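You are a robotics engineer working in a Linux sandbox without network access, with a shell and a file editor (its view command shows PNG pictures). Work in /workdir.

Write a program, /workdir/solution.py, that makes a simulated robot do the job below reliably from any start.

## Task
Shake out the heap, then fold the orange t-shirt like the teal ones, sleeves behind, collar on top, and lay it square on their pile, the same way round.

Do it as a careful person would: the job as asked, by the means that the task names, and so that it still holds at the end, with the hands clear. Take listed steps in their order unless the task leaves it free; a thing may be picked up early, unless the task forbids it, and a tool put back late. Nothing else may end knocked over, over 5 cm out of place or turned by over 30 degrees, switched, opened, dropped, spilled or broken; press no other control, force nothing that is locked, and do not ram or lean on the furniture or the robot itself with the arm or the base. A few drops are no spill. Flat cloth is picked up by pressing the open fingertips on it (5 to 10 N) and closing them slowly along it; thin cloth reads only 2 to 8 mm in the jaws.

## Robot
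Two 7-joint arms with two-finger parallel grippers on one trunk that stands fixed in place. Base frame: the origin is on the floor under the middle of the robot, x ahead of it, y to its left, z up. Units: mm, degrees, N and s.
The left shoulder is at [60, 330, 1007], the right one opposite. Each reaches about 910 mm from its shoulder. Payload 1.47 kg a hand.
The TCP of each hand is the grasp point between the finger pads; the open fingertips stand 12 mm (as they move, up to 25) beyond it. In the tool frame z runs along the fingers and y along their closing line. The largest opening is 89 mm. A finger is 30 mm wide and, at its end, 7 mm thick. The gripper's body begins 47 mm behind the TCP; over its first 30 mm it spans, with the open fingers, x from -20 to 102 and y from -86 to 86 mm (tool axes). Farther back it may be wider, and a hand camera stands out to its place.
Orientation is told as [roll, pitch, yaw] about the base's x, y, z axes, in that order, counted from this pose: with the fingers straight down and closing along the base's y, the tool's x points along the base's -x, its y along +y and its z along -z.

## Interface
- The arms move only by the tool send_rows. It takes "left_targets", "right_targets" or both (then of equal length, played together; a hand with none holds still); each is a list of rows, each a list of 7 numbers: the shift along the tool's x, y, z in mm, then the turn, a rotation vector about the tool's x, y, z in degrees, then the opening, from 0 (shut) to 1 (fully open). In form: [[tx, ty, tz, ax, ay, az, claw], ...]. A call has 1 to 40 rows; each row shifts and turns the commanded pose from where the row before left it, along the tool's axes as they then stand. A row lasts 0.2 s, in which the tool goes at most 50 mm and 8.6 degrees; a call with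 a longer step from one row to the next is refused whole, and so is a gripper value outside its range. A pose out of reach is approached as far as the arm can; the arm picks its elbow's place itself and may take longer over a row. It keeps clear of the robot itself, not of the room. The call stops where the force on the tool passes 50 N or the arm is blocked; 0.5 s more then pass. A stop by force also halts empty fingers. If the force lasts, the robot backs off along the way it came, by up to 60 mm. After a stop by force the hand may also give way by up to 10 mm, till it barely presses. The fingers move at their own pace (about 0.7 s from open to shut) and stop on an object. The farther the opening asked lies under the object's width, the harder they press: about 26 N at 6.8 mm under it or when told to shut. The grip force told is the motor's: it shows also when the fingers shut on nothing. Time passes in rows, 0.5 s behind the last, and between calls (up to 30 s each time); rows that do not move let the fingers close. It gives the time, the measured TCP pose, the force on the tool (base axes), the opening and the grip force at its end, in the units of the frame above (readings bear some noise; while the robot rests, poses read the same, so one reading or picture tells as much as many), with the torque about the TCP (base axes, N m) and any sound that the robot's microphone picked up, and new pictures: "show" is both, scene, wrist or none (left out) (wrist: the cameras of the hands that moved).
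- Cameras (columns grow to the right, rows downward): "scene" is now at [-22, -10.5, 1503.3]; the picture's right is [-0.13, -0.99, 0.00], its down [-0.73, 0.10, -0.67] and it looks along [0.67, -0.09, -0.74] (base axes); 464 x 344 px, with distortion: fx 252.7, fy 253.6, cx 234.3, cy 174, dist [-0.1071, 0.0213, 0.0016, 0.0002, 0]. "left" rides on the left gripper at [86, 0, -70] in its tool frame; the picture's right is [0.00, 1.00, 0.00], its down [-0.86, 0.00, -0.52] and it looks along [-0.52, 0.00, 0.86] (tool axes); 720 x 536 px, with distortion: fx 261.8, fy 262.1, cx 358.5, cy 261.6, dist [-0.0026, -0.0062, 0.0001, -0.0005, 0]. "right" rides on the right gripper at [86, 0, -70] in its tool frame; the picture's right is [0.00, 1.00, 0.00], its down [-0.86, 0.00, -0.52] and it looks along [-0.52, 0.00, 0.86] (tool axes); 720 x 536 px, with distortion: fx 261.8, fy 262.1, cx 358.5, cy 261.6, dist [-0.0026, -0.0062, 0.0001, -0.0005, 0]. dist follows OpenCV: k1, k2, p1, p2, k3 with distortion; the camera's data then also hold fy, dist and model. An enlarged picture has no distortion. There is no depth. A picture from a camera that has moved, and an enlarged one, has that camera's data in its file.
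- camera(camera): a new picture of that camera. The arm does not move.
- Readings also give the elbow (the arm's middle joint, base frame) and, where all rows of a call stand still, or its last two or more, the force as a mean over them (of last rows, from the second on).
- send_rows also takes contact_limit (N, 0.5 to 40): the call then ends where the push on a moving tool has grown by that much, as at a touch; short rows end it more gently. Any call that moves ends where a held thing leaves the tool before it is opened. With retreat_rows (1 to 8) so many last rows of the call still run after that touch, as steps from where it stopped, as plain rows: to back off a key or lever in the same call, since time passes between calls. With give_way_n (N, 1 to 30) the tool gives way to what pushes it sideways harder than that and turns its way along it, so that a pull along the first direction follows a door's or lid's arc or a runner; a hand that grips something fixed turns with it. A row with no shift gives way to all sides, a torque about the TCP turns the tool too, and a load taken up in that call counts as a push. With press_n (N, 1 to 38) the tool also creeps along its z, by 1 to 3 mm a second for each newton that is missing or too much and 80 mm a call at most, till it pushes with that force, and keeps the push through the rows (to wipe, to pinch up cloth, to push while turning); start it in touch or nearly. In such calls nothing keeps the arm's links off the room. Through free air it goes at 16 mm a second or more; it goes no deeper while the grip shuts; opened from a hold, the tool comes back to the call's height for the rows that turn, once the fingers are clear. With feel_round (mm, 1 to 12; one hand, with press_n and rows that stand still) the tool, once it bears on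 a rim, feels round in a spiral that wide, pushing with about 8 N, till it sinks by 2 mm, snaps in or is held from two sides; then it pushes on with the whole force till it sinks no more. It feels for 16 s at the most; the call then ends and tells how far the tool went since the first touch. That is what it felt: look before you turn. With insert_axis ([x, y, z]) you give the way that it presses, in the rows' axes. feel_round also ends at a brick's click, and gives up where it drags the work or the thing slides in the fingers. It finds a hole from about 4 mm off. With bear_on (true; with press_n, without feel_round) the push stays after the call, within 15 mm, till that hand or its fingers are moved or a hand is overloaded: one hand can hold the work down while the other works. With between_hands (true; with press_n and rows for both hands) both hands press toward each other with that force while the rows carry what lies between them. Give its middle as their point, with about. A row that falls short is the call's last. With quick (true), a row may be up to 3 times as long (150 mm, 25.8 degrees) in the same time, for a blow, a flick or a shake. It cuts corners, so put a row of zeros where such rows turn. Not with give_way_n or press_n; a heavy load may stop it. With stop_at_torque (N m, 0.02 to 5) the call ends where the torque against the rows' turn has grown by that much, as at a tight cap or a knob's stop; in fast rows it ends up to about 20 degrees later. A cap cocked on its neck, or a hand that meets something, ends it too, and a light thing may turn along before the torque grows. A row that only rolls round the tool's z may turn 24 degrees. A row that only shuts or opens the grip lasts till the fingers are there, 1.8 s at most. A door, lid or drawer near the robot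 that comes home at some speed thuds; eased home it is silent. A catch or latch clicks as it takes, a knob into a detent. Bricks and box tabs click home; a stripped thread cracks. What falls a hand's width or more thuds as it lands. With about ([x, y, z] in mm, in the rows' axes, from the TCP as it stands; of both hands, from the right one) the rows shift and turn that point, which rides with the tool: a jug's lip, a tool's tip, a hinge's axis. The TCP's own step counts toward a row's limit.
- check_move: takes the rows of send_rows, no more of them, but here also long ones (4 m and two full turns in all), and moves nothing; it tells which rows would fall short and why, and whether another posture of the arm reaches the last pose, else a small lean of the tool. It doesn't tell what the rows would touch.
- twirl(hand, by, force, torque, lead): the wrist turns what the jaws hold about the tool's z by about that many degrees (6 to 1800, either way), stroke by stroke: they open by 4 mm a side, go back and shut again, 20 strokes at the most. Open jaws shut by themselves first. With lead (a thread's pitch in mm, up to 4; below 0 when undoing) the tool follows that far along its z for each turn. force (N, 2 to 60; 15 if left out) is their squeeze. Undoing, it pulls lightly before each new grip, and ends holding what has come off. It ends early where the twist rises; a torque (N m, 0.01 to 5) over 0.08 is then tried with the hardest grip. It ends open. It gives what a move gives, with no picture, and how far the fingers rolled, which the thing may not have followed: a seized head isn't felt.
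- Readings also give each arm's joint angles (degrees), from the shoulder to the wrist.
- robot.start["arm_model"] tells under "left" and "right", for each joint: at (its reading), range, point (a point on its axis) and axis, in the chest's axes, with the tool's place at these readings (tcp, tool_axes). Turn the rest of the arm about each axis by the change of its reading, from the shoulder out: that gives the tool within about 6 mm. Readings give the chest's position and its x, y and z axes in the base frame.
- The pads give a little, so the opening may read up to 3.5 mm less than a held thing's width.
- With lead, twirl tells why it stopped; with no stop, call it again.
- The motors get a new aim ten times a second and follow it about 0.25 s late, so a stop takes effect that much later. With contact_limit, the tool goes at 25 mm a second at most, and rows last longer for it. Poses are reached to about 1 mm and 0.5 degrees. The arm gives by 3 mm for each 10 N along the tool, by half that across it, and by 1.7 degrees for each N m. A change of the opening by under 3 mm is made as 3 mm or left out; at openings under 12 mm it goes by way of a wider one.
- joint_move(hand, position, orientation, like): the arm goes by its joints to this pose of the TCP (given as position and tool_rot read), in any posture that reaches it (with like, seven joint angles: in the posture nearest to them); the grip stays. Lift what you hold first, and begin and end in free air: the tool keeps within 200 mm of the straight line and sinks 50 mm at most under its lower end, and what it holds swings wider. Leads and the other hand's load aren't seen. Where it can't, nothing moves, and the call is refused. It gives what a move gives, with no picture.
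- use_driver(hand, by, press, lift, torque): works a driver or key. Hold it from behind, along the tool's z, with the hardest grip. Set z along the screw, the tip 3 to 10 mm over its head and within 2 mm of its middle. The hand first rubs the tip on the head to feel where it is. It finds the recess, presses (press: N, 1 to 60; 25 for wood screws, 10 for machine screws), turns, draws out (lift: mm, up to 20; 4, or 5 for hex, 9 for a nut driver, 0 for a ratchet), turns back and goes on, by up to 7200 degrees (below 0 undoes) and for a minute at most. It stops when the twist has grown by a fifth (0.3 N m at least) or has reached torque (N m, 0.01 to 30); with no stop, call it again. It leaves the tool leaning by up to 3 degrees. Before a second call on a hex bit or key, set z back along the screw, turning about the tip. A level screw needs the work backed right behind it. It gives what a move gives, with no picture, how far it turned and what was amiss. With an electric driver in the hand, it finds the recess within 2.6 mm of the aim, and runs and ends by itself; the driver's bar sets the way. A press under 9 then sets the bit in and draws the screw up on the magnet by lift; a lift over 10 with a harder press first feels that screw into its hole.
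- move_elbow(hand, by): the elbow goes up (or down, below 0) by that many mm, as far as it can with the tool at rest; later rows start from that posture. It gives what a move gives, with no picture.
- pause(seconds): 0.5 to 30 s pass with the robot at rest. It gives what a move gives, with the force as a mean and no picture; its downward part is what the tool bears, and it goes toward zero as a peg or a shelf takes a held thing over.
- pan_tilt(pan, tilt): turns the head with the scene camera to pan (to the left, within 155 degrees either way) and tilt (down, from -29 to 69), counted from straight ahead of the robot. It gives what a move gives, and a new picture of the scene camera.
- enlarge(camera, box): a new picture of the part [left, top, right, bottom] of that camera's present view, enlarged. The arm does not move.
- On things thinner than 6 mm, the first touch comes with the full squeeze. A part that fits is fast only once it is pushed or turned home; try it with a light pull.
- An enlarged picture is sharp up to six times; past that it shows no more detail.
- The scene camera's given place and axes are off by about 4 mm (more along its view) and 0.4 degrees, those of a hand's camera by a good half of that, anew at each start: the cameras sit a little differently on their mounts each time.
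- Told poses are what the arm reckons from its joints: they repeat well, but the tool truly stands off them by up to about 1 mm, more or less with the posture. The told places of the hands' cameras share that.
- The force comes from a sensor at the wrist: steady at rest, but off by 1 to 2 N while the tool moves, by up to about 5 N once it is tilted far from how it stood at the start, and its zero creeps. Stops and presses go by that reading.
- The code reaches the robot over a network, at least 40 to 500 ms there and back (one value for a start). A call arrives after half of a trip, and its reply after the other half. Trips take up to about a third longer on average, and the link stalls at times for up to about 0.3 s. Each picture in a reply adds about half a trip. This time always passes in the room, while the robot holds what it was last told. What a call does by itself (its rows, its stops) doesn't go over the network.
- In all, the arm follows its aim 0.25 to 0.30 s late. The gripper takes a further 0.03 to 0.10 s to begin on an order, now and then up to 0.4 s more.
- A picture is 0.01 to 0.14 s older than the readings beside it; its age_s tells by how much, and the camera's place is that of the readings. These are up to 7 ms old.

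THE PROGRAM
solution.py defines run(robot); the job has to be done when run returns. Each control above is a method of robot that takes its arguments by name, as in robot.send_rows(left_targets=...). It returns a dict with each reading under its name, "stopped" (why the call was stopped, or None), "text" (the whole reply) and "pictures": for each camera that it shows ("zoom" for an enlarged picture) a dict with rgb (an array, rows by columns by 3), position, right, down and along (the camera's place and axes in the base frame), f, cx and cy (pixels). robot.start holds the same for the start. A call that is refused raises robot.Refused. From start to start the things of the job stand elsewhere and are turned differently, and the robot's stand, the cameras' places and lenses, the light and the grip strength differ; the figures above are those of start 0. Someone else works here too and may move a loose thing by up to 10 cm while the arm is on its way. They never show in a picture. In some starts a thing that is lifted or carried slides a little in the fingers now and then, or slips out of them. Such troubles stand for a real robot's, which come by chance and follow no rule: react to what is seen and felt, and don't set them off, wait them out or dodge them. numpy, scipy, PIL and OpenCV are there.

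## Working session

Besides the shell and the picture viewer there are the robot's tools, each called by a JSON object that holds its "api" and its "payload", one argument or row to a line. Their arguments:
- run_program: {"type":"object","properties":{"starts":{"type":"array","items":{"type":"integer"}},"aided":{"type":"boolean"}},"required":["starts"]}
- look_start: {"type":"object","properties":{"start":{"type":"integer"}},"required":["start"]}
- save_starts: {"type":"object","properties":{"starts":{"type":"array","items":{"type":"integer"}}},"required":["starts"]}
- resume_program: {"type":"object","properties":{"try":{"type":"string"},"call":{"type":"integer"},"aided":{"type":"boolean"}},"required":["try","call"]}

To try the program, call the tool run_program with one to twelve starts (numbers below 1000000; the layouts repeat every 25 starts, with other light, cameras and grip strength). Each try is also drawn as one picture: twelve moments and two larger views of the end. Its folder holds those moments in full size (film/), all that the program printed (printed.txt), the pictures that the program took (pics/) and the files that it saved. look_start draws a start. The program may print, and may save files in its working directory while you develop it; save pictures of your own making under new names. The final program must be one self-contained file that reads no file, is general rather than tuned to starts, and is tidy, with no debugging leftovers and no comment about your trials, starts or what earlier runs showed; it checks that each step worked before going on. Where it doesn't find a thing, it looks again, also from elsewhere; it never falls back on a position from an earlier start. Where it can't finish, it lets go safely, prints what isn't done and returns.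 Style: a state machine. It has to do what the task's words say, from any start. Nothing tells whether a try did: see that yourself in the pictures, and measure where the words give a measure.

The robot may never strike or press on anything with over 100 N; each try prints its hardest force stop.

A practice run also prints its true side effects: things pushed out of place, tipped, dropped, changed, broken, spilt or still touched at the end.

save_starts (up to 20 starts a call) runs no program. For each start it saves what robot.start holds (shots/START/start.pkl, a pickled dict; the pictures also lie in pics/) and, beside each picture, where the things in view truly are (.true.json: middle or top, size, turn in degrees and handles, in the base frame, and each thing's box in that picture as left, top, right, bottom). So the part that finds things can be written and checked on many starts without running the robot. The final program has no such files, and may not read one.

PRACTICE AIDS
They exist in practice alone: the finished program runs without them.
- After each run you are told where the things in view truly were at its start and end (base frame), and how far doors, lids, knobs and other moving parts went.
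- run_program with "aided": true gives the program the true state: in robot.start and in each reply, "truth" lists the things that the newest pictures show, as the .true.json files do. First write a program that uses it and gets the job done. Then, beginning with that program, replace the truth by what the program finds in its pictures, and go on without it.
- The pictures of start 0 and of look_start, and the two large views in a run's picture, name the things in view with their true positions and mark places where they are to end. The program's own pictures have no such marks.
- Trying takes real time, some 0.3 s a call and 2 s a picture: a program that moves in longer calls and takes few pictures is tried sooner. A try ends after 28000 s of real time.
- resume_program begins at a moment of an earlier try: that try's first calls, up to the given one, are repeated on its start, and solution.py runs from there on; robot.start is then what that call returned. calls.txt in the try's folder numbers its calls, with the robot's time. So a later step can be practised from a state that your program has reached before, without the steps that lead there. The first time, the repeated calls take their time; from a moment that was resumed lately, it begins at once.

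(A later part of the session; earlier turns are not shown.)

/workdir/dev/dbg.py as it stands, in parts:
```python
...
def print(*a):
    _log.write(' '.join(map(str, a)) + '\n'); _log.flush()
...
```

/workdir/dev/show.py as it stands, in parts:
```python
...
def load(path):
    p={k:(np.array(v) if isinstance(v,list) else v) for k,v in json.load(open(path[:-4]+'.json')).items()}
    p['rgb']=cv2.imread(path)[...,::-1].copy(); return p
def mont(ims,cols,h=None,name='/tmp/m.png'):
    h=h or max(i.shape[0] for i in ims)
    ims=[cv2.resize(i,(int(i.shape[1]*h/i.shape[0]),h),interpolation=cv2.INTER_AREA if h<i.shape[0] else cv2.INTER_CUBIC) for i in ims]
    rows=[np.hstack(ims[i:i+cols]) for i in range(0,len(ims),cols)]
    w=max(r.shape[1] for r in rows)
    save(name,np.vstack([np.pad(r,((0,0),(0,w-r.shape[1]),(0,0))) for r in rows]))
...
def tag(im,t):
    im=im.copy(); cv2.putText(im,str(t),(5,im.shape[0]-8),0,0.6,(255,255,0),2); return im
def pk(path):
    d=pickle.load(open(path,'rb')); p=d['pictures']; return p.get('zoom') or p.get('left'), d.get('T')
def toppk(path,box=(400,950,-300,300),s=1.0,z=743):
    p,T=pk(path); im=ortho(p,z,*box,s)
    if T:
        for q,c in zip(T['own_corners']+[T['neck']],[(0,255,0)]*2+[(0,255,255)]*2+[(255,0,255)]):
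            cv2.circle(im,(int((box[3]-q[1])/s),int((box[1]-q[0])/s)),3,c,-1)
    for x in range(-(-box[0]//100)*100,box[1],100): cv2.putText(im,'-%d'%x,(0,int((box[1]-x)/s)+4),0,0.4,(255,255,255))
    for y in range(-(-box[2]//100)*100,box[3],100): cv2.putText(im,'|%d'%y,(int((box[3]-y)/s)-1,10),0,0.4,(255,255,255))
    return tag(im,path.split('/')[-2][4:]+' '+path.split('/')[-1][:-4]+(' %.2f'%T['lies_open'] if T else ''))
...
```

View /workdir/runs/011_start0/film.png

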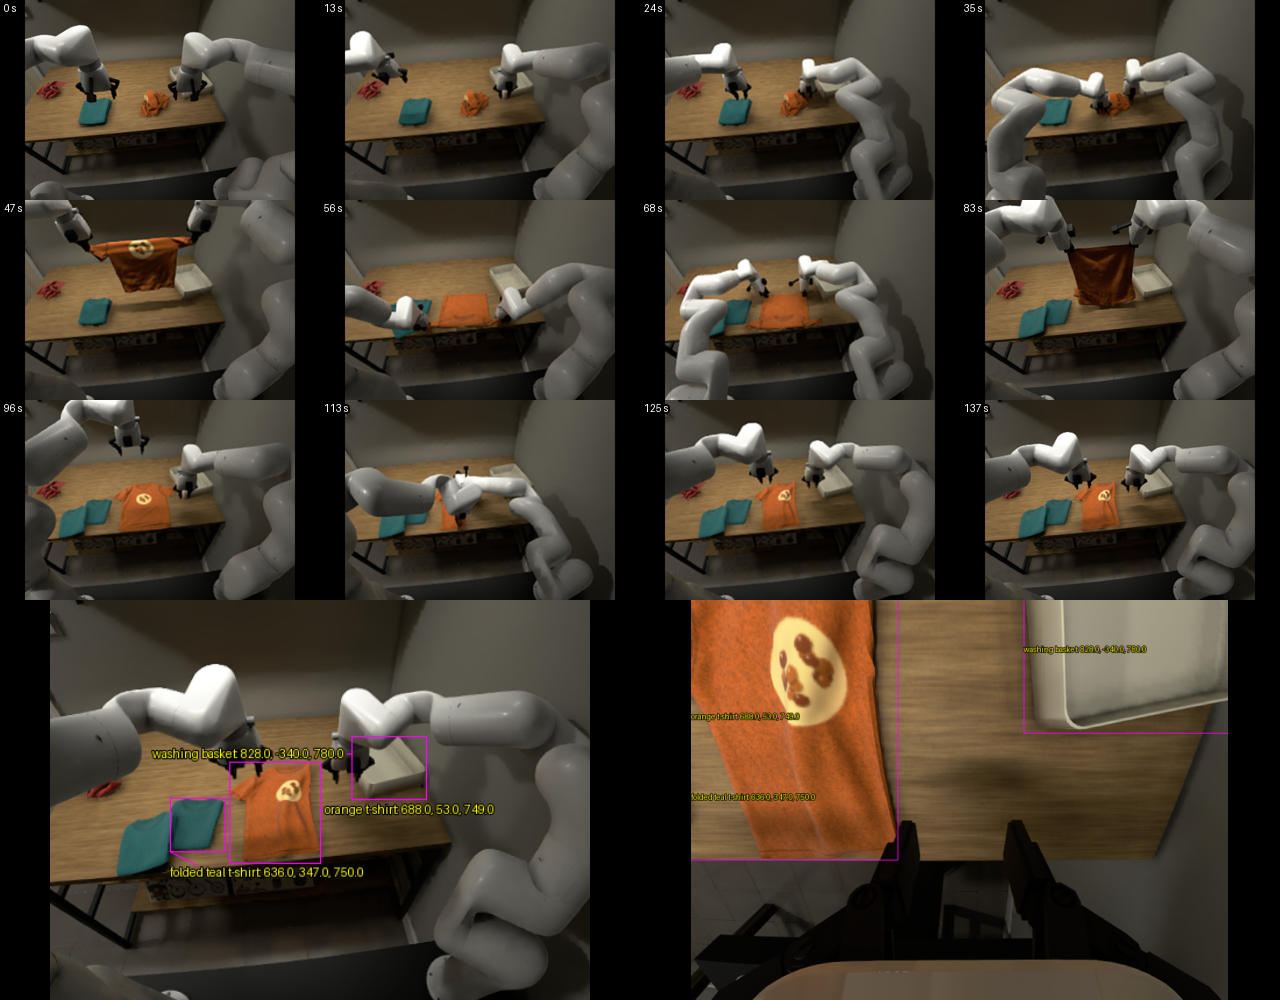

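```bash
cd /workdir; sed -n '/== shake_out/,/== tuck/p' runs/011_start0/log.txt | cut -c1-200 | grep -v '   T '; ls runs/011_start0/film runs/011_start0/pics; python3 - <<'E'
import sys,glob; sys.path.insert(0,'dev')
from show import *
fs=sorted(glob.glob('runs/011_start0/film/*.png'))
mont([cv2.imread(f)[...,::-1] for f in fs[5:9]],2,520)
E
```

```text
== shake_out table 739.5
   find_ends [array([ 693.98, -141.41]), array([580.25,  43.28])]
#7 shake_out t=17.3 w=20 l [551, 243, 940] op37.6 F[-0.3, 0.3, 0.4] e315 | r [530, -210, 912] op35.2 F[-0.3, -0.1, 0.2] e-306
#8 take<shake_out t=18.9 w=22 l [551, 243, 940] op37.6 F[0.1, 0.1, 0.1] e315 | r [695, -141, 882] op38.0 F[0.2, 0.5, 0.7] e-248
   still [ 693.98 -141.41] 0.71 0.05
#9 pinch<take<shake_out t=21.2 w=28 l [551, 243, 939] op37.6 F[0.1, 0.0, -0.1] e315 | r [694, -142, 759] op38.0 F[0.0, -0.2, 0.3] e-240
#10 pinch<take<shake_out t=22.6 w=35 l [551, 243, 939] op37.6 F[0.1, 0.1, -0.2] e315 | r [694, -142, 750] op38.0 F[-0.2, 0.0, 0.2] e-239
#11 pinch<take<shake_out t=23.9 w=44 l [551, 243, 939] op37.6 F[0.1, 0.0, 0.0] e315 | r [694, -141, 743] op38.0 F[-1.2, -0.5, 4.2] e-239
#12 pinch<take<shake_out t=25.7 w=58 l [550, 243, 939] op37.6 F[0.4, -0.2, 0.0] e315 | r [695, -135, 743] op2.3 F[-0.2, -1.4, 6.6] e-236
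#13 shake_out t=27.1 w=70 l [551, 243, 939] op37.6 F[0.0, -0.2, -0.1] e315 | r [653, -160, 766] op2.3 F[-0.4, -0.2, -0.3] e-249
#14 take<shake_out t=29.6 w=92 l [581, 45, 882] op37.6 F[-0.2, 0.2, 0.0] e250 | r [653, -160, 766] op2.3 F[0.2, -0.1, 0.2] e-248
   still [580.25  43.28] 0.97 0.01
#15 pinch<take<shake_out t=32.6 w=121 l [580, 42, 760] op37.6 F[0.1, 0.1, 0.0] e233 | r [653, -160, 766] op2.3 F[0.2, 0.0, 0.4] e-248
#16 pinch<take<shake_out t=34.0 w=135 l [579, 43, 750] op37.6 F[-0.1, 0.0, 0.4] e232 | r [653, -160, 766] op2.3 F[0.1, -0.3, 0.0] e-248
#17 pinch<take<shake_out t=35.3 w=149 l [580, 41, 744] op38.0 F[-0.9, 0.1, 5.3] e231 | r [653, -160, 766] op2.3 F[0.0, 0.0, 0.0] e-248
#18 pinch<take<shake_out t=37.1 w=168 l [582, 35, 745] op2.9 F[-1.0, 1.4, 7.9] e229 | r [653, -160, 766] op2.3 F[0.0, 0.0, 0.2] e-248
#19 lift_and_shake<shake_out t=40.3 w=203 l [618, 105, 1194] op2.3 F[-0.2, -0.2, 0.1] e285 | r [620, -105, 1200] op2.3 F[-0.1, -0.3, -0.1] e-276
#20 lift_and_shake<shake_out t=47.2 w=251 l [618, 247, 1195] op2.3 F[-0.2, -2.7, -0.2] e319 | r [621, -247, 1199] op2.3 F[0.0, 2.4, -0.4] e-315
#21 lift_and_shake<shake_out t=48.4 w=258 l [620, 242, 1280] op2.3 F[0.2, -1.7, -0.7] e314 | r [620, -242, 1280] op2.3 F[0.0, 1.8, -1.1] e-312
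#22 lift_and_shake<shake_out t=50.6 w=272 l [620, 241, 1179] op2.3 F[0.0, -1.2, -0.3] e324 | r [620, -241, 1180] op2.3 F[0.2, 1.2, -0.9] e-326
   find_hanging Hanging(depth=292.0, middle=-14.542541014879816, print_seen=False)
#23 draw_out<shake_out t=55.9 w=308 l [479, 274, 750] op2.3 F[-0.1, -1.5, 0.0] e314 | r [480, -208, 749] op2.3 F[0.3, 1.5, 0.8] e-293
#24 release<draw_out<shake_out t=57.8 w=319 l [471, 274, 839] op26.4 F[-0.1, 0.3, 0.4] e330 | r [471, -209, 839] op26.4 F[0.0, 0.0, -0.1] e-326
== look table 740.1009899991137
#25 pictures_from<pictures_from<look t=60.9 w=325 l [611, 50, 1150] op88.8 F[-0.2, 0.0, 0.3] e266 | r [531, -209, 910] op35.2 F[0.4, -0.3, 0.0] e-307
   find_front None
   find_hem Hem(frame=Frame(origin=array([753.62,  13.32]), along=array([-1.  ,  0.08])), width=319.0, fit=0.91695255)
== spread table 740.1009899991137
#27 take<spread t=65.7 w=331 l [743, 142, 835] op31.6 F[0.0, -0.1, -0.1] e292 | r [724, -125, 829] op32.4 F[0.3, 0.0, -0.5] e-253
   still [743.34 141.91] 0.95 0.02
   still [ 723.98 -124.69] 0.64 0.04
#28 pinch<take<spread t=68.4 w=336 l [743, 141, 754] op31.6 F[0.0, 0.0, -0.2] e289 | r [724, -125, 749] op32.4 F[0.0, -0.5, 0.4] e-251
#29 pinch<take<spread t=69.8 w=343 l [743, 138, 746] op31.6 F[-0.3, 0.2, 0.9] e288 | r [724, -125, 742] op32.4 F[-0.3, -0.6, 3.3] e-251
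#30 pinch<take<spread t=71.1 w=351 l [744, 137, 746] op31.6 F[-0.6, 1.1, 6.3] e287 | r [724, -125, 742] op32.8 F[-0.6, -1.0, 5.8] e-251
#31 pinch<take<spread t=72.8 w=363 l [731, 138, 746] op3.2 F[1.6, 0.3, 6.2] e288 | r [712, -123, 742] op2.9 F[1.6, -0.3, 6.2] e-251
#32 lift_and_shake<spread t=77.0 w=390 l [618, 118, 1194] op3.2 F[-0.2, -0.1, 0.1] e279 | r [617, -118, 1194] op2.9 F[-0.1, 0.0, -0.5] e-289
#33 lift_and_shake<spread t=79.5 w=405 l [618, 149, 1194] op3.2 F[-0.2, -2.5, -0.1] e290 | r [617, -149, 1194] op2.9 F[-0.1, 2.2, -0.4] e-299
#34 lift_and_shake<spread t=80.8 w=412 l [619, 143, 1280] op3.2 F[-0.3, -0.8, 0.2] e293 | r [620, -143, 1281] op2.9 F[0.2, 0.7, -0.3] e-300
#35 lift_and_shake<spread t=83.2 w=425 l [620, 143, 1181] op3.2 F[-0.3, -1.0, 0.0] e314 | r [620, -143, 1181] op2.9 F[-0.3, 0.7, -0.2] e-313
   find_hanging Hanging(depth=428.0, middle=1.0435209825997953, print_seen=False)
#36 draw_out<spread t=90.0 w=475 l [471, 162, 749] op3.2 F[0.9, -0.9, 2.2] e279 | r [470, -125, 748] op2.9 F[0.6, 0.5, 2.0] e-284
#37 release<draw_out<spread t=92.5 w=489 l [438, 161, 838] op26.4 F[-0.1, -0.1, -0.3] e328 | r [438, -125, 837] op26.4 F[0.1, -0.1, -0.6] e-310
== look table 740.1009899991137
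#38 pictures_from<pictures_from<look t=96.5 w=496 l [610, 50, 1151] op88.4 F[-0.4, 0.0, -0.1] e255 | r [530, -210, 911] op35.6 F[-0.2, -0.2, -0.2] e-313
   find_front Frame(origin=array([706.8,  23.2]), along=array([ 1.  , -0.01]))
   strip [-158, -161, -162, -162, -162, -162, -162, -160, -202, -219, -229, -194, -154] [163, 162, 162, 162, 161, 160, 160, 161, 185, 225, 214, 179, 145]
== tuck table 740.1009899991137
runs/011_start0/film:
00_0s.png
01_13s.png
02_24s.png
03_35s.png
04_47s.png
05_56s.png
06_68s.png
07_83s.png
08_96s.png
09_113s.png
10_125s.png
11_137s.png

runs/011_start0/pics:
000_left.json
000_left.png
000_right.json
000_right.png
000_scene.json
000_scene.png
004_left.json
004_left.png
004_right.json
004_right.png
005_zoom.json
005_zoom.png
006_left.json
006_left.png
006_right.json
006_right.png
008_zoom.json
008_zoom.png
010_right.json
010_right.png
018_left.json
018_left.png
030_scene.json
030_scene.png
034_left.json
034_left.png
034_right.json
034_right.png
036_zoom.json
036_zoom.png
037_left.json
037_left.png
037_right.json
037_right.png
047_scene.json
047_scene.png
051_left.json
051_left.png
051_right.json
051_right.png
053_zoom.json
053_zoom.png
054_left.json
054_left.png
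054_right.json
054_right.png
065_left.json
065_left.png
065_right.json
065_right.png
```

View /tmp/m.png

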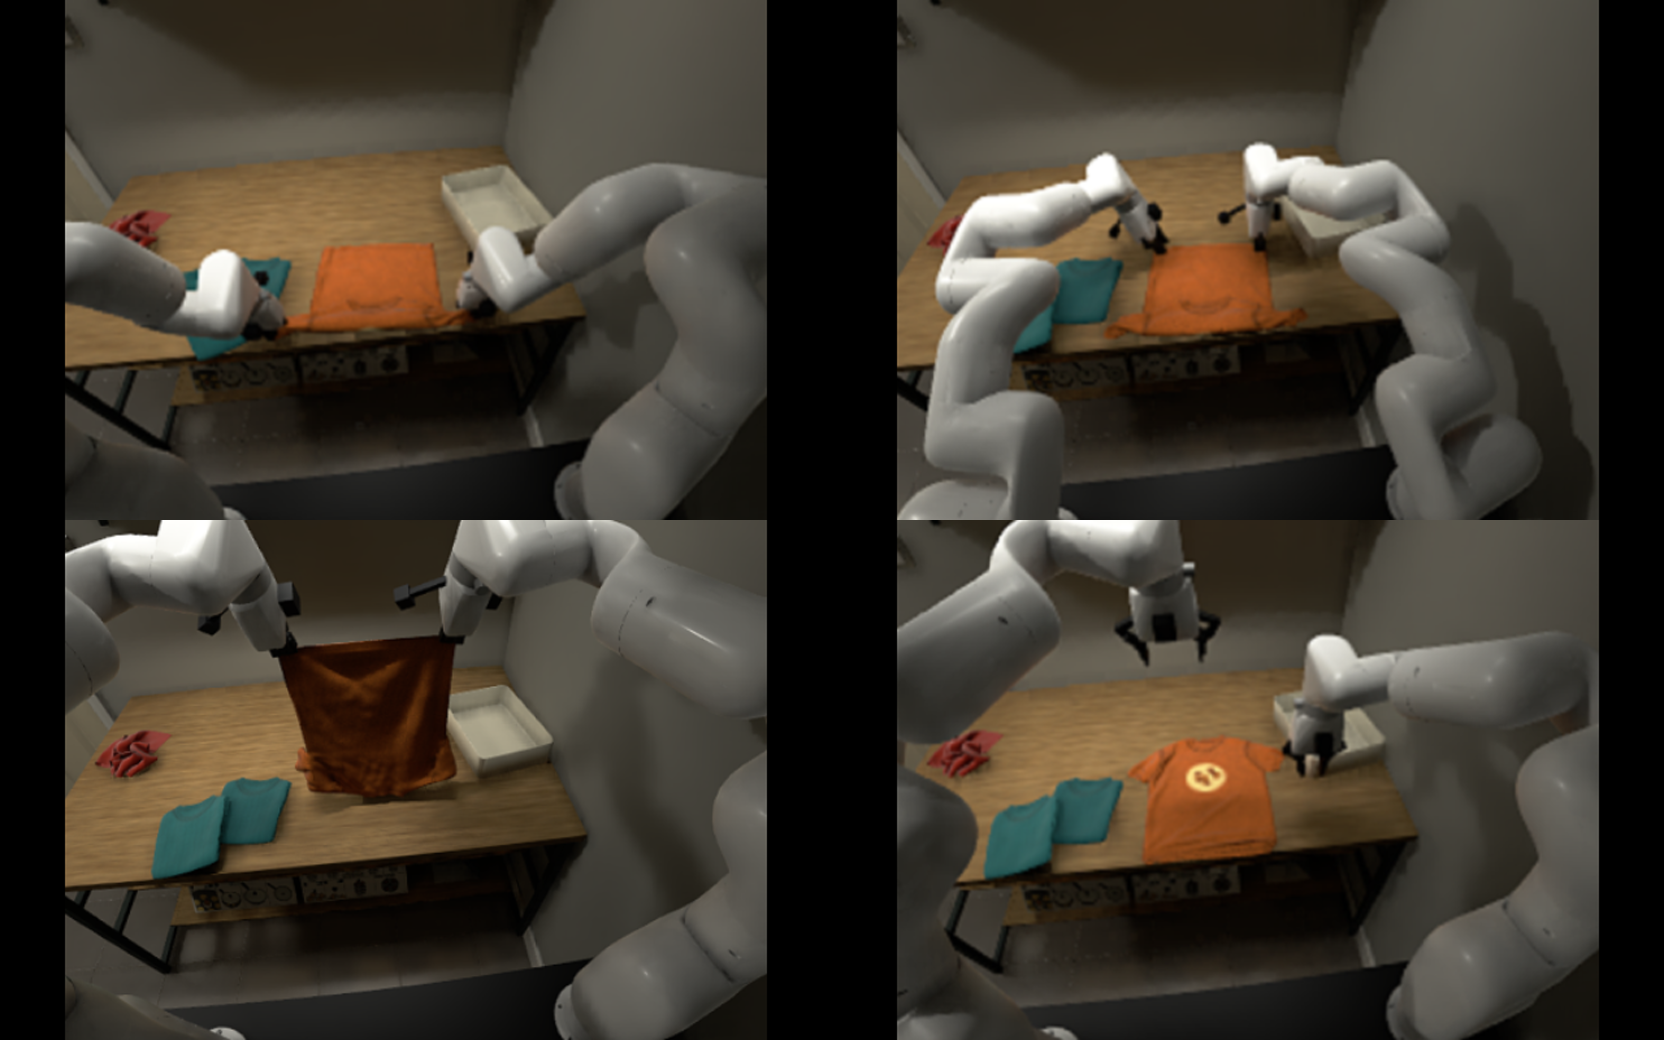

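```bash
cd /workdir; echo ---1; sed -n '/== tuck/,$p' runs/011_start1/log.txt | grep -v '   T \|still\|hardest' | cut -c1-210 | head -32; echo ---10; sed -n '/== tuck/,$p' runs/011_start10/log.txt | grep -v '   T \|still' | cut -c1-210 | head -24; echo ---2; sed -n '/== spread/,$p' runs/011_start2/log.txt | grep -v '   T \|still' | cut -c1-210 | head -50; echo; sed -n '/== spread/,$p' runs/011_start15/log.txt | grep -v '   T \|still' | cut -c1-210 | head -12;  python3 -c "
import sys; sys.path.insert(0,'dev'); from fk import *
print(AM['right'])"
```

```text
---1
== tuck table 740.7000761542777
#52 take<tuck t=136.7 w=631 l [481, -28, 841] op30.8 F[-0.4, 0.0, 0.0] e271 | r [848, -38, 839] op30.4 F[-0.2, 0.0, -0.1] e-183
  !! ['left hand out of reach, approached as far as the arm can: row 14 (row 14: the arm would meet the other arm; short by 24.0 mm and 0.0 degrees)']
#53 take<tuck t=137.8 w=633 l [481, -28, 841] op30.8 F[-0.3, 0.0, 0.0] e271 | r [847, -37, 840] op30.4 F[-0.2, -0.3, 0.0] e-182
  !! ['left hand out of reach, approached as far as the arm can: row 1 (row 1: the arm would meet the other arm; short by 24.0 mm and 0.0 degrees)']
#54 pinch<take<tuck t=140.4 w=635 l [481, -30, 833] op30.8 F[-0.2, -0.1, 0.2] e269 | r [848, -37, 806] op30.4 F[-0.5, 0.2, 0.4] e-181
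  !! ['left hand out of reach, approached as far as the arm can: row 1 (row 1: the arm would meet the other arm; short by 31.0 mm and 0.0 degrees)']
#55 pinch<take<tuck t=141.3 w=636 l [481, -30, 833] op30.8 F[-0.1, -0.2, 0.1] e269 | r [848, -38, 806] op30.4 F[-0.4, 0.0, 0.4] e-182
  !! ['left hand out of reach, approached as far as the arm can: row 1 (row 1: the arm would meet the other arm; short by 40.0 mm and 0.0 degrees)', 'stopped in row 1 (left hand): the arm was blocked (arm near 
tuck: stopped in row 1 (left hand): the arm was blocked (arm near the other arm); the commanded pose is now the measured one
== recover table 740.7000761542777
#56 recover t=144.8 w=638 l [529, 209, 911] op35.9 F[-0.2, 0.1, -0.3] e321 | r [530, -209, 909] op35.5 F[0.0, 0.0, -0.1] e-300
== look table 740.7000761542777
#57 pictures_from<pictures_from<look t=147.0 w=641 l [610, 50, 1150] op88.7 F[-0.1, 0.2, -0.2] e279 | r [531, -210, 910] op35.5 F[0.4, -0.1, -0.1] e-300
   find_front Frame(origin=array([697.11,  38.76]), along=array([1.  , 0.04]))
   strip [-159, -159, -159, -158, -158, -159, -159, -159, -169, -182, -195, -188, -171] [161, 159, 159, 159, 159, 160, 159, 158, 158, 175, 186, 190, 167]
== tuck table 740.7000761542777
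#59 take<tuck t=151.9 w=648 l [480, -32, 840] op30.8 F[-0.4, -0.1, -0.4] e275 | r [847, -40, 839] op32.5 F[-0.2, 0.0, 0.0] e-186
  !! ['left hand out of reach, approached as far as the arm can: row 13 (row 13: the arm would meet the other arm; short by 18.0 mm and 0.0 degrees)']
#60 take<tuck t=153.0 w=650 l [480, -33, 839] op30.8 F[-0.1, -0.2, -0.3] e275 | r [847, -38, 840] op32.5 F[-0.4, -0.1, 0.1] e-186
  !! ['left hand out of reach, approached as far as the arm can: row 1 (row 1: the arm would meet the other arm; short by 19.0 mm and 0.0 degrees)']
#61 pinch<take<tuck t=155.2 w=653 l [480, -32, 836] op30.8 F[0.4, 1.6, -1.0] e291 | r [848, -37, 844] op32.5 F[-0.6, 0.2, -0.6] e-186
  !! ['stopped in row 2 (left hand): the arm was blocked (arm near the other arm); the commanded pose is now the measured one']
tuck: stopped in row 2 (left hand): the arm was blocked (arm near the other arm); the commanded pose is now the measured one
== recover table 740.7000761542777
#62 recover t=157.8 w=656 l [528, 207, 914] op35.5 F[-0.1, -0.2, -0.4] e339 | r [530, -211, 908] op35.5 F[0.3, -0.3, -0.4] e-299
== look table 740.7000761542777
#63 pictures_from<pictures_from<look t=159.9 w=660 l [611, 51, 1149] op88.7 F[0.0, 0.1, -0.7] e298 | r [530, -211, 911] op35.5 F[0.3, 0.0, -0.1] e-299
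   find_front Frame(origin=array([697.36,  39.06]), along=array([1.  , 0.04]))
   strip [-159, -159, -158, -159, -159, -159, -158, -158, -170, -182, -195, -189, -170] [161, 159, 159, 159, 160, 159, 159, 158, 157, 174, 186, 190, 168]
== tuck table 740.7000761542777
#65 take<tuck t=164.2 w=665 l [481, -36, 839] op31.5 F[-0.6, -0.2, 0.0] e302 | r [846, -38, 836] op32.5 F[-0.1, -0.1, 0.1] e-187
---10
== tuck table 740.1014088409422
#41 take<tuck t=93.9 w=458 l [475, -62, 834] op31.2 F[0.1, 0.3, -0.5] e214 | r [851, -65, 839] op32.4 F[0.1, -0.4, -0.2] e-230
#42 pinch<take<tuck t=96.8 w=465 l [474, -60, 753] op31.2 F[-0.3, 0.0, -0.2] e178 | r [851, -65, 756] op29.2 F[-0.7, -0.7, -0.2] e-225
#43 pinch<take<tuck t=98.2 w=473 l [477, -61, 748] op31.6 F[-1.6, 0.4, 4.7] e174 | r [856, -65, 751] op29.2 F[-1.2, -0.4, 1.9] e-226
#44 pinch<take<tuck t=99.4 w=480 l [478, -61, 748] op31.6 F[-1.8, 0.6, 6.3] e174 | r [858, -64, 751] op29.2 F[-1.7, -0.8, 4.9] e-226
#45 pinch<take<tuck t=101.2 w=492 l [479, -56, 748] op3.2 F[0.7, -1.1, 5.8] e177 | r [861, -59, 750] op2.9 F[-1.9, -2.2, 6.7] e-223
#46 tuck t=106.1 w=531 l [475, -64, 757] op3.2 F[-0.1, 0.3, -0.2] e122 | r [862, -68, 759] op2.9 F[-0.3, -0.2, 0.4] e-303
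#47 release<tuck t=108.2 w=544 l [474, -84, 848] op26.0 F[0.0, -0.2, -0.6] e138 | r [862, -88, 848] op26.8 F[-0.4, -0.1, -0.3] e-321
== look table 740.1014088409422
#48 pictures_from<pictures_from<look t=112.3 w=550 l [610, 50, 1150] op88.8 F[-0.5, -0.1, -0.2] e236 | r [530, -211, 912] op36.0 F[-0.4, -0.2, -0.2] e-320
   find_front Frame(origin=array([714.94,   7.12]), along=array([ 1., -0.]))
   strip [-91, -87, -85, -84, -83, -82, -82, -82, -81, -82, -90, -86, -88] [154, 153, 152, 153, 153, 154, 155, 166, 217, 206, 182, 156, 123]
== tuck table 740.1014088409422
#50 take<tuck t=117.2 w=557 l [850, 91, 838] op31.2 F[-0.3, 0.0, -0.4] e209 | r [472, 78, 838] op30.0 F[-0.7, -0.5, 0.1] e-257
  !! ['right hand out of reach, approached as far as the arm can: row 14 (row 14: the arm would meet the other arm; short by 12.0 mm and 0.0 degrees)']
#51 pinch<take<tuck t=119.5 w=562 l [850, 90, 756] op31.2 F[0.0, 0.0, 0.0] e206 | r [474, 91, 753] op30.0 F[-0.5, -0.6, 0.0] e-226
#52 pinch<take<tuck t=120.8 w=569 l [854, 89, 751] op31.2 F[-1.2, -0.2, 3.1] e209 | r [476, 92, 747] op30.0 F[-1.1, -1.2, 4.3] e-224
#53 pinch<take<tuck t=122.4 w=579 l [857, 82, 751] op2.9 F[-1.2, 1.7, 5.7] e209 | r [478, 87, 747] op3.2 F[0.2, 1.3, 5.1] e-226
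#54 tuck t=127.3 w=609 l [859, 93, 759] op2.9 F[-0.2, 0.4, 0.2] e276 | r [474, 94, 757] op3.2 F[-0.6, -0.5, 0.0] e-155
#55 release<tuck t=129.9 w=625 l [860, 113, 849] op26.4 F[-0.2, 0.4, 0.0] e307 | r [474, 114, 847] op26.0 F[-0.5, -0.2, 0.2] e-156
== look table 740.1014088409422
#56 pictures_from<pictures_from<look t=133.7 w=630 l [612, 48, 1151] op88.8 F[-0.4, 0.1, -0.1] e253 | r [532, -210, 909] op35.6 F[-0.7, -0.3, -0.2] e-318
   find_front Frame(origin=array([715.44,  16.5 ]), along=array([ 1.  , -0.02]))
   strip [-94, -92, -92, -92, -89, -88, -88, -87, -88, -88, -98, -89, -89] [90, 92, 92, 91, 89, 88, 86, 85, 85, 85, 87, 88, 90]
---2
== spread table 740.1001523085553
#25 take<spread t=60.3 w=298 l [720, 143, 830] op30.8 F[0.2, 0.0, -0.2] e236 | r [736, -117, 834] op32.0 F[-0.4, 0.3, 0.5] e-295
#26 pinch<take<spread t=63.0 w=305 l [720, 144, 748] op30.8 F[0.3, -0.2, -0.2] e230 | r [737, -115, 751] op32.0 F[-0.5, 0.8, 0.4] e-294
#27 pinch<take<spread t=64.2 w=312 l [721, 144, 742] op31.2 F[-1.1, 0.1, 4.1] e230 | r [737, -113, 746] op32.0 F[-0.1, -0.1, 4.3] e-293
#28 pinch<take<spread t=65.9 w=323 l [708, 143, 742] op3.2 F[1.6, 0.2, 6.1] e228 | r [724, -113, 746] op3.2 F[1.2, 0.5, 6.0] e-298
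#29 lift_and_shake<spread t=69.5 w=347 l [617, 115, 1195] op2.9 F[0.1, -0.1, -0.6] e276 | r [618, -116, 1194] op3.2 F[0.0, 0.8, -0.1] e-295
#30 lift_and_shake<spread t=71.8 w=358 l [617, 146, 1194] op2.9 F[-0.1, -2.4, -0.3] e288 | r [617, -146, 1196] op3.2 F[-0.2, 3.4, 0.0] e-304
#31 lift_and_shake<spread t=73.7 w=367 l [621, 141, 1280] op2.9 F[0.2, -1.1, -0.3] e291 | r [620, -140, 1279] op2.9 F[-0.2, 2.1, -0.3] e-304
#32 lift_and_shake<spread t=75.9 w=380 l [620, 140, 1181] op2.9 F[-0.3, -1.0, -0.2] e316 | r [620, -141, 1181] op2.9 F[0.0, 2.2, 0.0] e-313
   find_hanging Hanging(depth=406.0, middle=-2.710030604767447, print_seen=True)
#33 turn<spread t=82.4 w=423 l [770, -39, 753] op3.2 F[-0.8, -0.5, 0.1] e183 | r [492, -39, 749] op2.9 F[1.0, 0.9, 0.5] e-243
#34 release<turn<spread t=84.8 w=438 l [771, -71, 843] op27.2 F[0.0, -0.3, -0.1] e176 | r [490, -71, 840] op26.8 F[0.0, 0.8, 0.2] e-289
== look table 740.1001523085553
#35 pictures_from<pictures_from<look t=88.6 w=445 l [611, 51, 1151] op88.8 F[0.0, 0.1, 0.1] e258 | r [531, -210, 910] op36.0 F[0.1, 0.0, -0.1] e-308
   find_front None
   find_hem Hem(frame=Frame(origin=array([603.89, -55.58]), along=array([0.02, 1.  ])), width=339.0, fit=0.8822609)
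== spread table 740.1001523085553
#37 take<spread t=92.8 w=452 l [460, 0, 836] op30.8 F[0.2, 0.0, 0.3] e270 | r [766, -49, 834] op30.0 F[0.0, 0.8, 0.1] e-214
#38 pinch<take<spread t=95.2 w=456 l [460, 0, 753] op30.8 F[0.0, -0.2, -0.1] e238 | r [766, -49, 752] op30.0 F[0.2, 0.6, 0.4] e-209
#39 pinch<take<spread t=96.4 w=465 l [462, 0, 746] op30.8 F[-1.0, 0.1, 2.7] e235 | r [769, -49, 746] op30.0 F[-1.2, 0.6, 4.2] e-210
#40 pinch<take<spread t=97.6 w=471 l [464, 0, 746] op30.8 F[-1.8, 0.8, 7.0] e234 | r [770, -48, 746] op30.0 F[-0.8, 0.5, 5.6] e-210
#41 pinch<take<spread t=99.3 w=484 l [465, 12, 746] op5.2 F[-0.4, -2.3, 7.0] e240 | r [772, -36, 746] op2.9 F[-0.1, -1.2, 6.6] e-205
#42 lift_and_shake<spread t=103.4 w=515 l [620, 143, 1196] op3.6 F[0.2, -0.4, -1.0] e302 | r [619, -138, 1193] op2.9 F[0.1, 1.1, -0.2] e-278
#43 lift_and_shake<spread t=106.1 w=536 l [620, 184, 1196] op3.2 F[0.0, 0.3, -0.6] e312 | r [618, -179, 1194] op2.9 F[0.0, 0.7, 0.0] e-292
#44 lift_and_shake<spread t=107.2 w=544 l [620, 175, 1280] op3.2 F[0.4, -0.7, -0.4] e310 | r [621, -176, 1280] op2.9 F[0.2, 1.4, -0.4] e-296
#45 lift_and_shake<spread t=109.4 w=560 l [619, 175, 1181] op3.2 F[0.1, -0.3, -0.1] e316 | r [619, -175, 1180] op2.9 F[0.2, 1.2, 0.0] e-320
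   find_hanging Hanging(depth=310.0, middle=15.3511686848775, print_seen=False)
#46 draw_out<spread t=115.8 w=605 l [466, 182, 749] op2.9 F[0.7, -0.1, 0.8] e307 | r [466, -170, 748] op2.9 F[0.1, 0.5, 0.3] e-276
#47 release<draw_out<spread t=118.1 w=615 l [434, 182, 838] op27.2 F[0.9, -0.2, 0.6] e315 | r [434, -170, 838] op26.8 F[-0.1, 0.1, 0.2] e-338
== look table 740.1001523085553
#48 pictures_from<pictures_from<look t=121.4 w=621 l [611, 50, 1150] op88.8 F[0.2, 0.0, 0.1] e276 | r [531, -210, 911] op35.6 F[0.1, -0.1, 0.2] e-302
   find_front None
   find_hem Hem(frame=Frame(origin=array([764.18,  17.54]), along=array([-0.97,  0.24])), width=244.0, fit=0.8263816)
== shake_out table 740.1001523085553
   find_ends [array([ 464.31, -160.39]), array([449.28, 198.33])]
#50 take<shake_out t=124.9 w=627 l [449, 199, 870] op36.8 F[0.1, 0.0, -0.1] e314 | r [464, -159, 870] op35.6 F[0.0, 0.0, 0.2] e-312
#51 pinch<take<shake_out t=127.4 w=632 l [449, 198, 748] op36.8 F[-0.1, 0.1, 0.1] e312 | r [464, -162, 749] op35.6 F[0.3, 0.0, 1.1] e-263
#52 pinch<take<shake_out t=128.7 w=638 l [450, 197, 743] op37.6 F[-1.5, -0.7, 6.3] e312 | r [465, -162, 743] op35.6 F[-0.4, -0.1, 1.9] e-261
#53 pinch<take<shake_out t=129.9 w=645 l [451, 197, 742] op37.6 F[-1.5, -1.2, 7.2] e312 | r [465, -160, 742] op36.0 F[-1.3, 0.1, 5.7] e-260
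#54 pinch<take<shake_out t=132.1 w=660 l [452, 191, 744] op4.0 F[-0.2, -0.3, 7.1] e310 | r [466, -154, 743] op3.2 F[0.5, -0.9, 7.3] e-258
#55 lift_and_shake<shake_out t=135.3 w=685 l [618, 156, 1196] op4.0 F[-0.3, -0.1, -0.2] e306 | r [619, -155, 1196] op2.9 F[-0.3, 0.9, 0.1] e-283
#56 lift_and_shake<shake_out t=139.8 w=715 l [617, 240, 1196] op4.0 F[0.0, -2.7, -0.5] e322 | r [619, -241, 1196] op3.2 F[0.1, 2.7, -0.1] e-308
#57 lift_and_shake<shake_out t=141.0 w=722 l [620, 235, 1280] op4.0 F[-0.2, -1.4, -0.2] e319 | r [619, -234, 1281] op3.2 F[-0.1, 2.4, 0.1] e-307
#58 lift_and_shake<shake_out t=143.2 w=735 l [619, 235, 1180] op4.0 F[0.0, -1.4, -0.1] e320 | r [621, -234, 1180] op3.2 F[0.0, 2.4, 0.0] e-327
   find_hanging Hanging(depth=216.0, middle=3.79802371541502, print_seen=False)
#59 draw_out<shake_out t=148.3 w=762 l [476, 237, 748] op4.0 F[0.3, -1.5, 0.5] e317 | r [476, -232, 747] op3.2 F[0.4, 1.7, 0.5] e-289
#60 release<draw_out<shake_out t=150.2 w=770 l [468, 237, 837] op26.8 F[0.7, 0.2, 0.2] e319 | r [467, -233, 838] op26.4 F[-0.3, 0.5, -0.1] e-338
== look table 740.1001523085553
#61 pictures_from<pictures_from<look t=152.6 w=773 l [610, 50, 1150] op88.4 F[0.5, -0.3, -0.1] e275 | r [530, -209, 910] op35.6 F[0.2, 0.0, 0.3] e-303
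   find_front None

== spread table 740.000647308605
#27 take<spread t=59.8 w=296 l [733, 149, 831] op30.8 F[0.4, -0.4, 0.1] e248 | r [722, -130, 829] op32.4 F[-0.1, -0.1, -0.1] e-267
#28 pinch<take<spread t=62.2 w=300 l [733, 149, 748] op30.8 F[0.1, -0.1, 0.3] e244 | r [722, -130, 750] op32.4 F[-0.1, -0.1, 0.1] e-266
#29 pinch<take<spread t=63.4 w=307 l [733, 149, 742] op30.8 F[0.3, 0.1, 4.2] e244 | r [723, -130, 742] op32.9 F[-0.9, -0.4, 3.9] e-266
#30 pinch<take<spread t=65.0 w=317 l [720, 149, 742] op6.9 F[1.6, 0.1, 5.4] e242 | r [710, -129, 742] op7.1 F[1.5, -0.9, 6.5] e-269
#31 lift_and_shake<spread t=69.0 w=340 l [618, 126, 1194] op6.4 F[0.1, -0.2, -0.5] e279 | r [617, -125, 1194] op3.2 F[0.0, -0.2, -0.4] e-297
#32 lift_and_shake<spread t=71.5 w=353 l [619, 174, 1194] op0.0 F[0.3, -0.3, 0.0] e295 | r [617, -173, 1194] op3.2 F[-0.1, -0.3, -0.6] e-309
  !! ['stopped in row 10 (left hand): the held thing left the tool; the commanded pose is now the measured one']
spread: no cloth in the left hand
== recover table 740.000647308605
#33 recover t=75.4 w=372 l [529, 210, 910] op36.1 F[0.4, -0.6, 0.4] e307 | r [617, -172, 1194] op3.2 F[-0.2, -0.1, -0.4] e-309
#34 recover t=78.4 w=386 l [529, 210, 910] op36.1 F[0.2, -0.7, 0.3] e307 | r [621, 12, 1200] op3.2 F[-0.1, -0.3, -0.7] e-245
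{'at': [42.86, -17.08, -18.13, 122.88, -5.46, 73.43, -152.93], 'range': [[-175.0, 175.0], [-116.0, 118.0], [-175.0, 175.0], [-3.0, 181.0], [-175.0, 175.0], [-95.0, 178.0], [-175.0, 175.0]], 'point': [[60.0, -330.0, 0.0], [60.0, -330.0, 0.0], [-3.1, -388.5, 280.1], [43.0, -368.1, 294.7], [358.4, -215.4, 271.2], [358.4, -215.4, 271.2], [426.1, -180.8, 174.3]], 'axis': [[0.0, 0.0, 1.0], [-0.6802, 0.733, 0.0], [-0.2153, -0.1997, 0.9559], [-0.4284, 0.899, 0.0914], [0.8539, 0.4358, -0.2845], [-0.4546, 0.8907, 0.0001], [0.0006, 0.0004, -1.0]], 'slides': [False, False, False, False, False, False, False], 'tcp': [426.2, -180.8, 24.5], 'tool_axes': [[-1.0, 0.0006, -0.0006], [0.0006, 1.0, 0.0004], [0.0006, 0.0004, -1.0]]}
```

```bash
cd /workdir; python3 -c "
import sys; sys.path.insert(0,'dev')
from show import *
ims=[]
for s in (2,15):
    fs=[f for f in sorted(glob.glob(f'runs/011_start{s}/*.pkl')) if 'survey' not in f]
    ims+=[toppk(f,(400,920,-330,330)) for f in fs]
mont(ims,4,330)
"; grep -h -A1 'pinch<take<spread' runs/011_start*/log.txt | grep -o 'op[0-9.]* ' | awk '{x=substr($1,3); if (x<12) printf "%s ", x}'; echo; grep -c . runs/011_start15/log.txt; grep 'T \[' runs/011_start15/log.txt | sed -n 22,32p
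```

```text
0.0 0.0 0.0 0.0 
242
     T [[745, 162, 750], [733, -150, 742], [491, -209, 750], [486, 248, 743]] [553.0, 15.0, 746.0] 0.67 769.0
     T [[745, 162, 750], [733, -150, 742], [492, -209, 750], [486, 248, 743]] [553.0, 15.0, 746.0] 0.67 769.0
     T [[745, 162, 750], [733, -150, 742], [492, -209, 750], [486, 248, 743]] [553.0, 15.0, 746.0] 0.67 769.0
     T [[745, 163, 749], [733, -150, 742], [492, -209, 750], [486, 248, 743]] [553.0, 15.0, 746.0] 0.67 769.0
     T [[745, 164, 747], [733, -149, 746], [492, -209, 750], [486, 248, 743]] [553.0, 15.0, 746.0] 0.67 769.0
     T [[723, 165, 749], [711, -145, 746], [491, -209, 750], [486, 248, 743]] [554.0, 15.0, 746.0] 0.65 769.0
     T [[619, 142, 1201], [616, -142, 1197], [637, -171, 851], [621, 167, 856]] [627.0, -15.0, 782.0] 0.15 1208.0
     T [[564, -187, 940], [617, -189, 1196], [532, -289, 884], [671, -247, 741]] [654.0, -274.0, 787.0] 0.15 1206.0
     T [[595, -77, 937], [617, -189, 1196], [604, -219, 849], [637, -71, 741]] [637.0, -157.0, 768.0] 0.12 1207.0
     T [[682, -44, 947], [603, 12, 1196], [597, 80, 862], [663, -38, 741]] [624.0, 35.0, 779.0] 0.12 1218.0
     T [[914, 11, 878], [804, 14, 1109], [756, 41, 790], [726, -54, 741]] [719.0, 34.0, 751.0] 0.17 1143.0
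```

View /tmp/m.png

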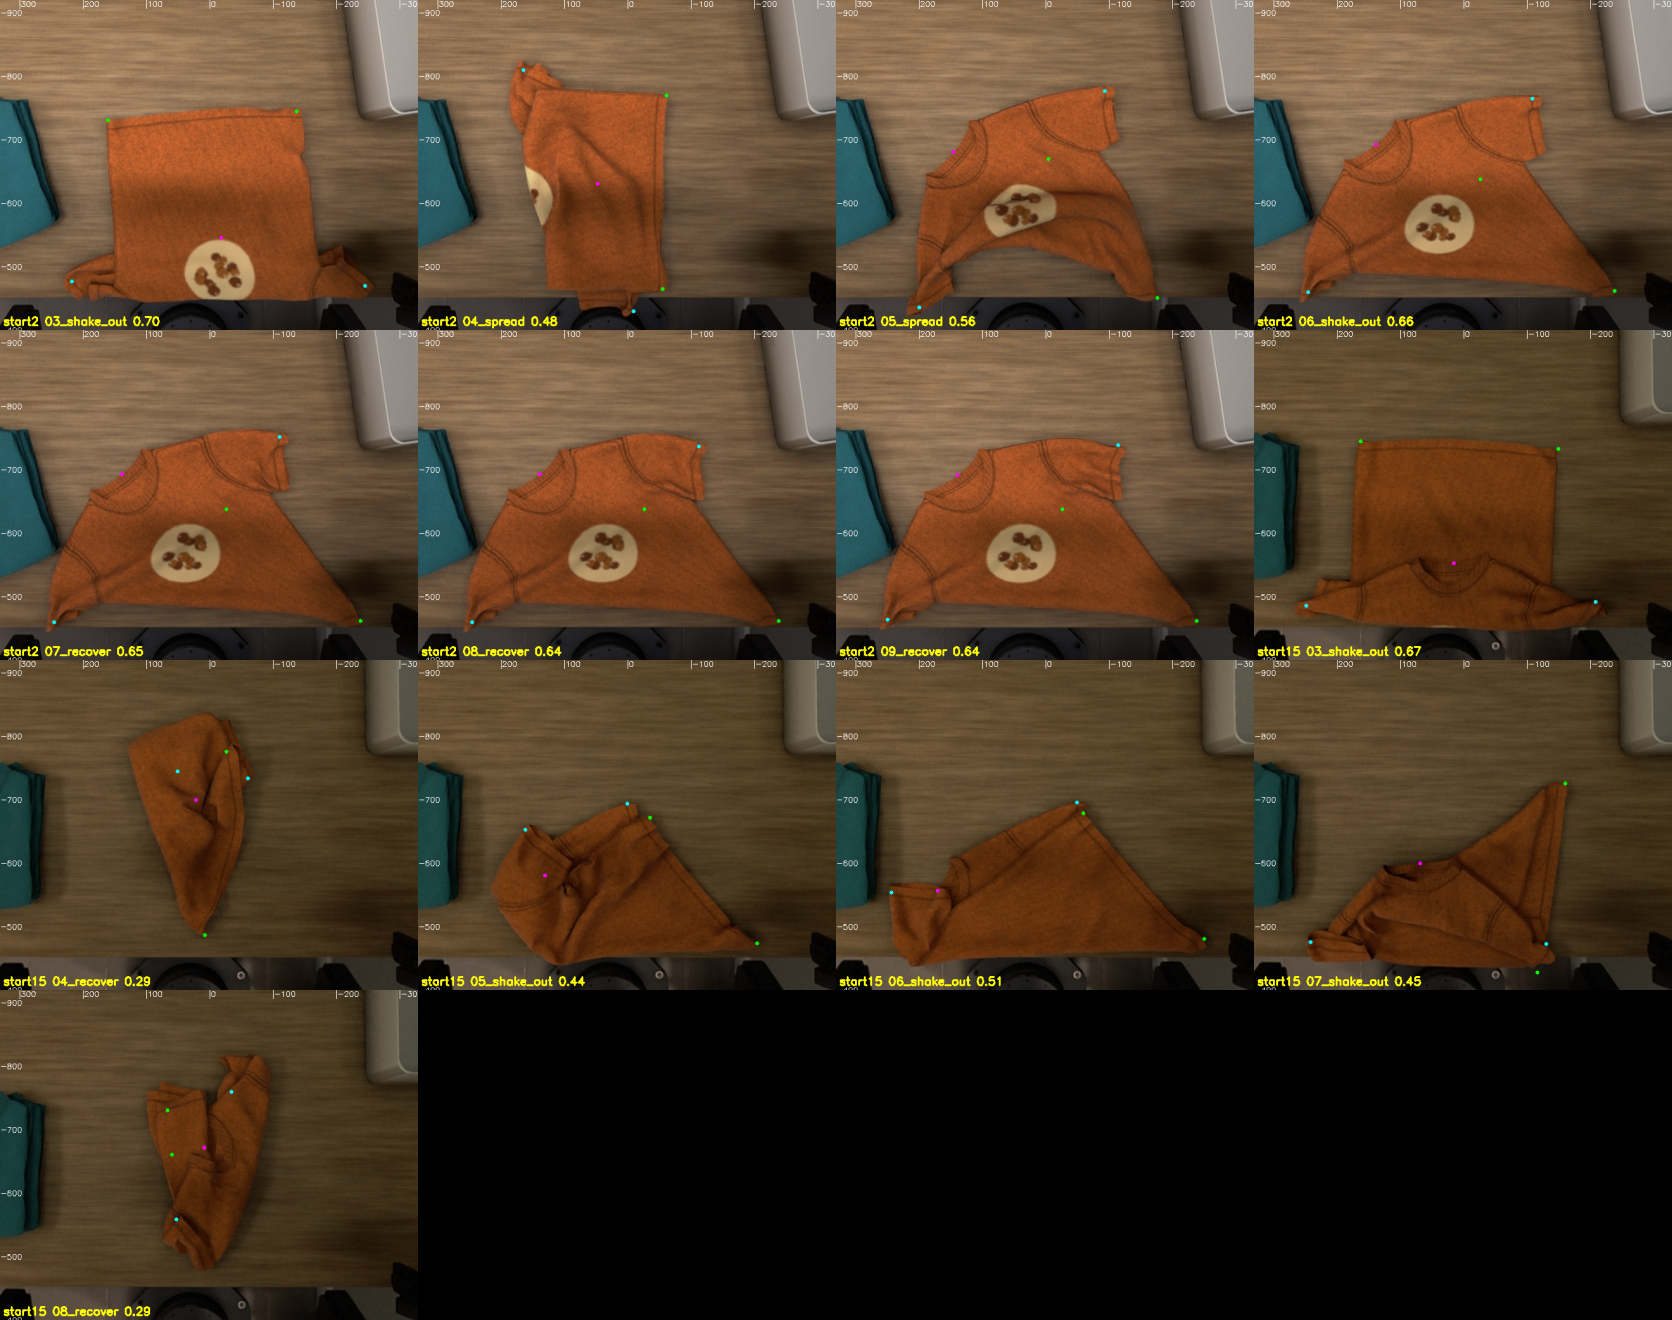

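```bash
cd /workdir; python3 -c "
import sys; sys.path.insert(0,'dev')
from show import *
ims=[]
for s in (5,7,8,10,1,3,4):
    ims.append(tag(pk(glob.glob(f'runs/011_start{s}/*oblique.pkl')[0])[0]['rgb'],s))
for s in (7,8,10,3,4):
    f=sorted(glob.glob(f'runs/011_start{s}/pics/*left.png'))[-2]; ims.append(tag(load(f)['rgb'],s))
mont(ims,4,320)
"; ls runs/011_start8/film runs/011_start3/film runs/011_start7/film runs/011_start10/film
```

```text
runs/011_start10/film:
00_0s.png
01_13s.png
02_31s.png
03_46s.png
04_54s.png
05_69s.png
06_84s.png
07_97s.png
08_112s.png
09_127s.png
10_150s.png
11_169s.png

runs/011_start3/film:
00_0s.png
01_22s.png
02_34s.png
03_50s.png
04_67s.png
05_85s.png
06_99s.png
07_117s.png
08_137s.png
09_162s.png
10_189s.png
11_220s.png

runs/011_start7/film:
00_0s.png
01_16s.png
02_28s.png
03_45s.png
04_56s.png
05_69s.png
06_82s.png
07_95s.png
08_110s.png
09_137s.png
10_154s.png
11_164s.png

runs/011_start8/film:
00_0s.png
01_14s.png
02_32s.png
03_47s.png
04_56s.png
05_73s.png
06_83s.png
07_104s.png
08_118s.png
09_135s.png
10_165s.png
11_175s.png
```

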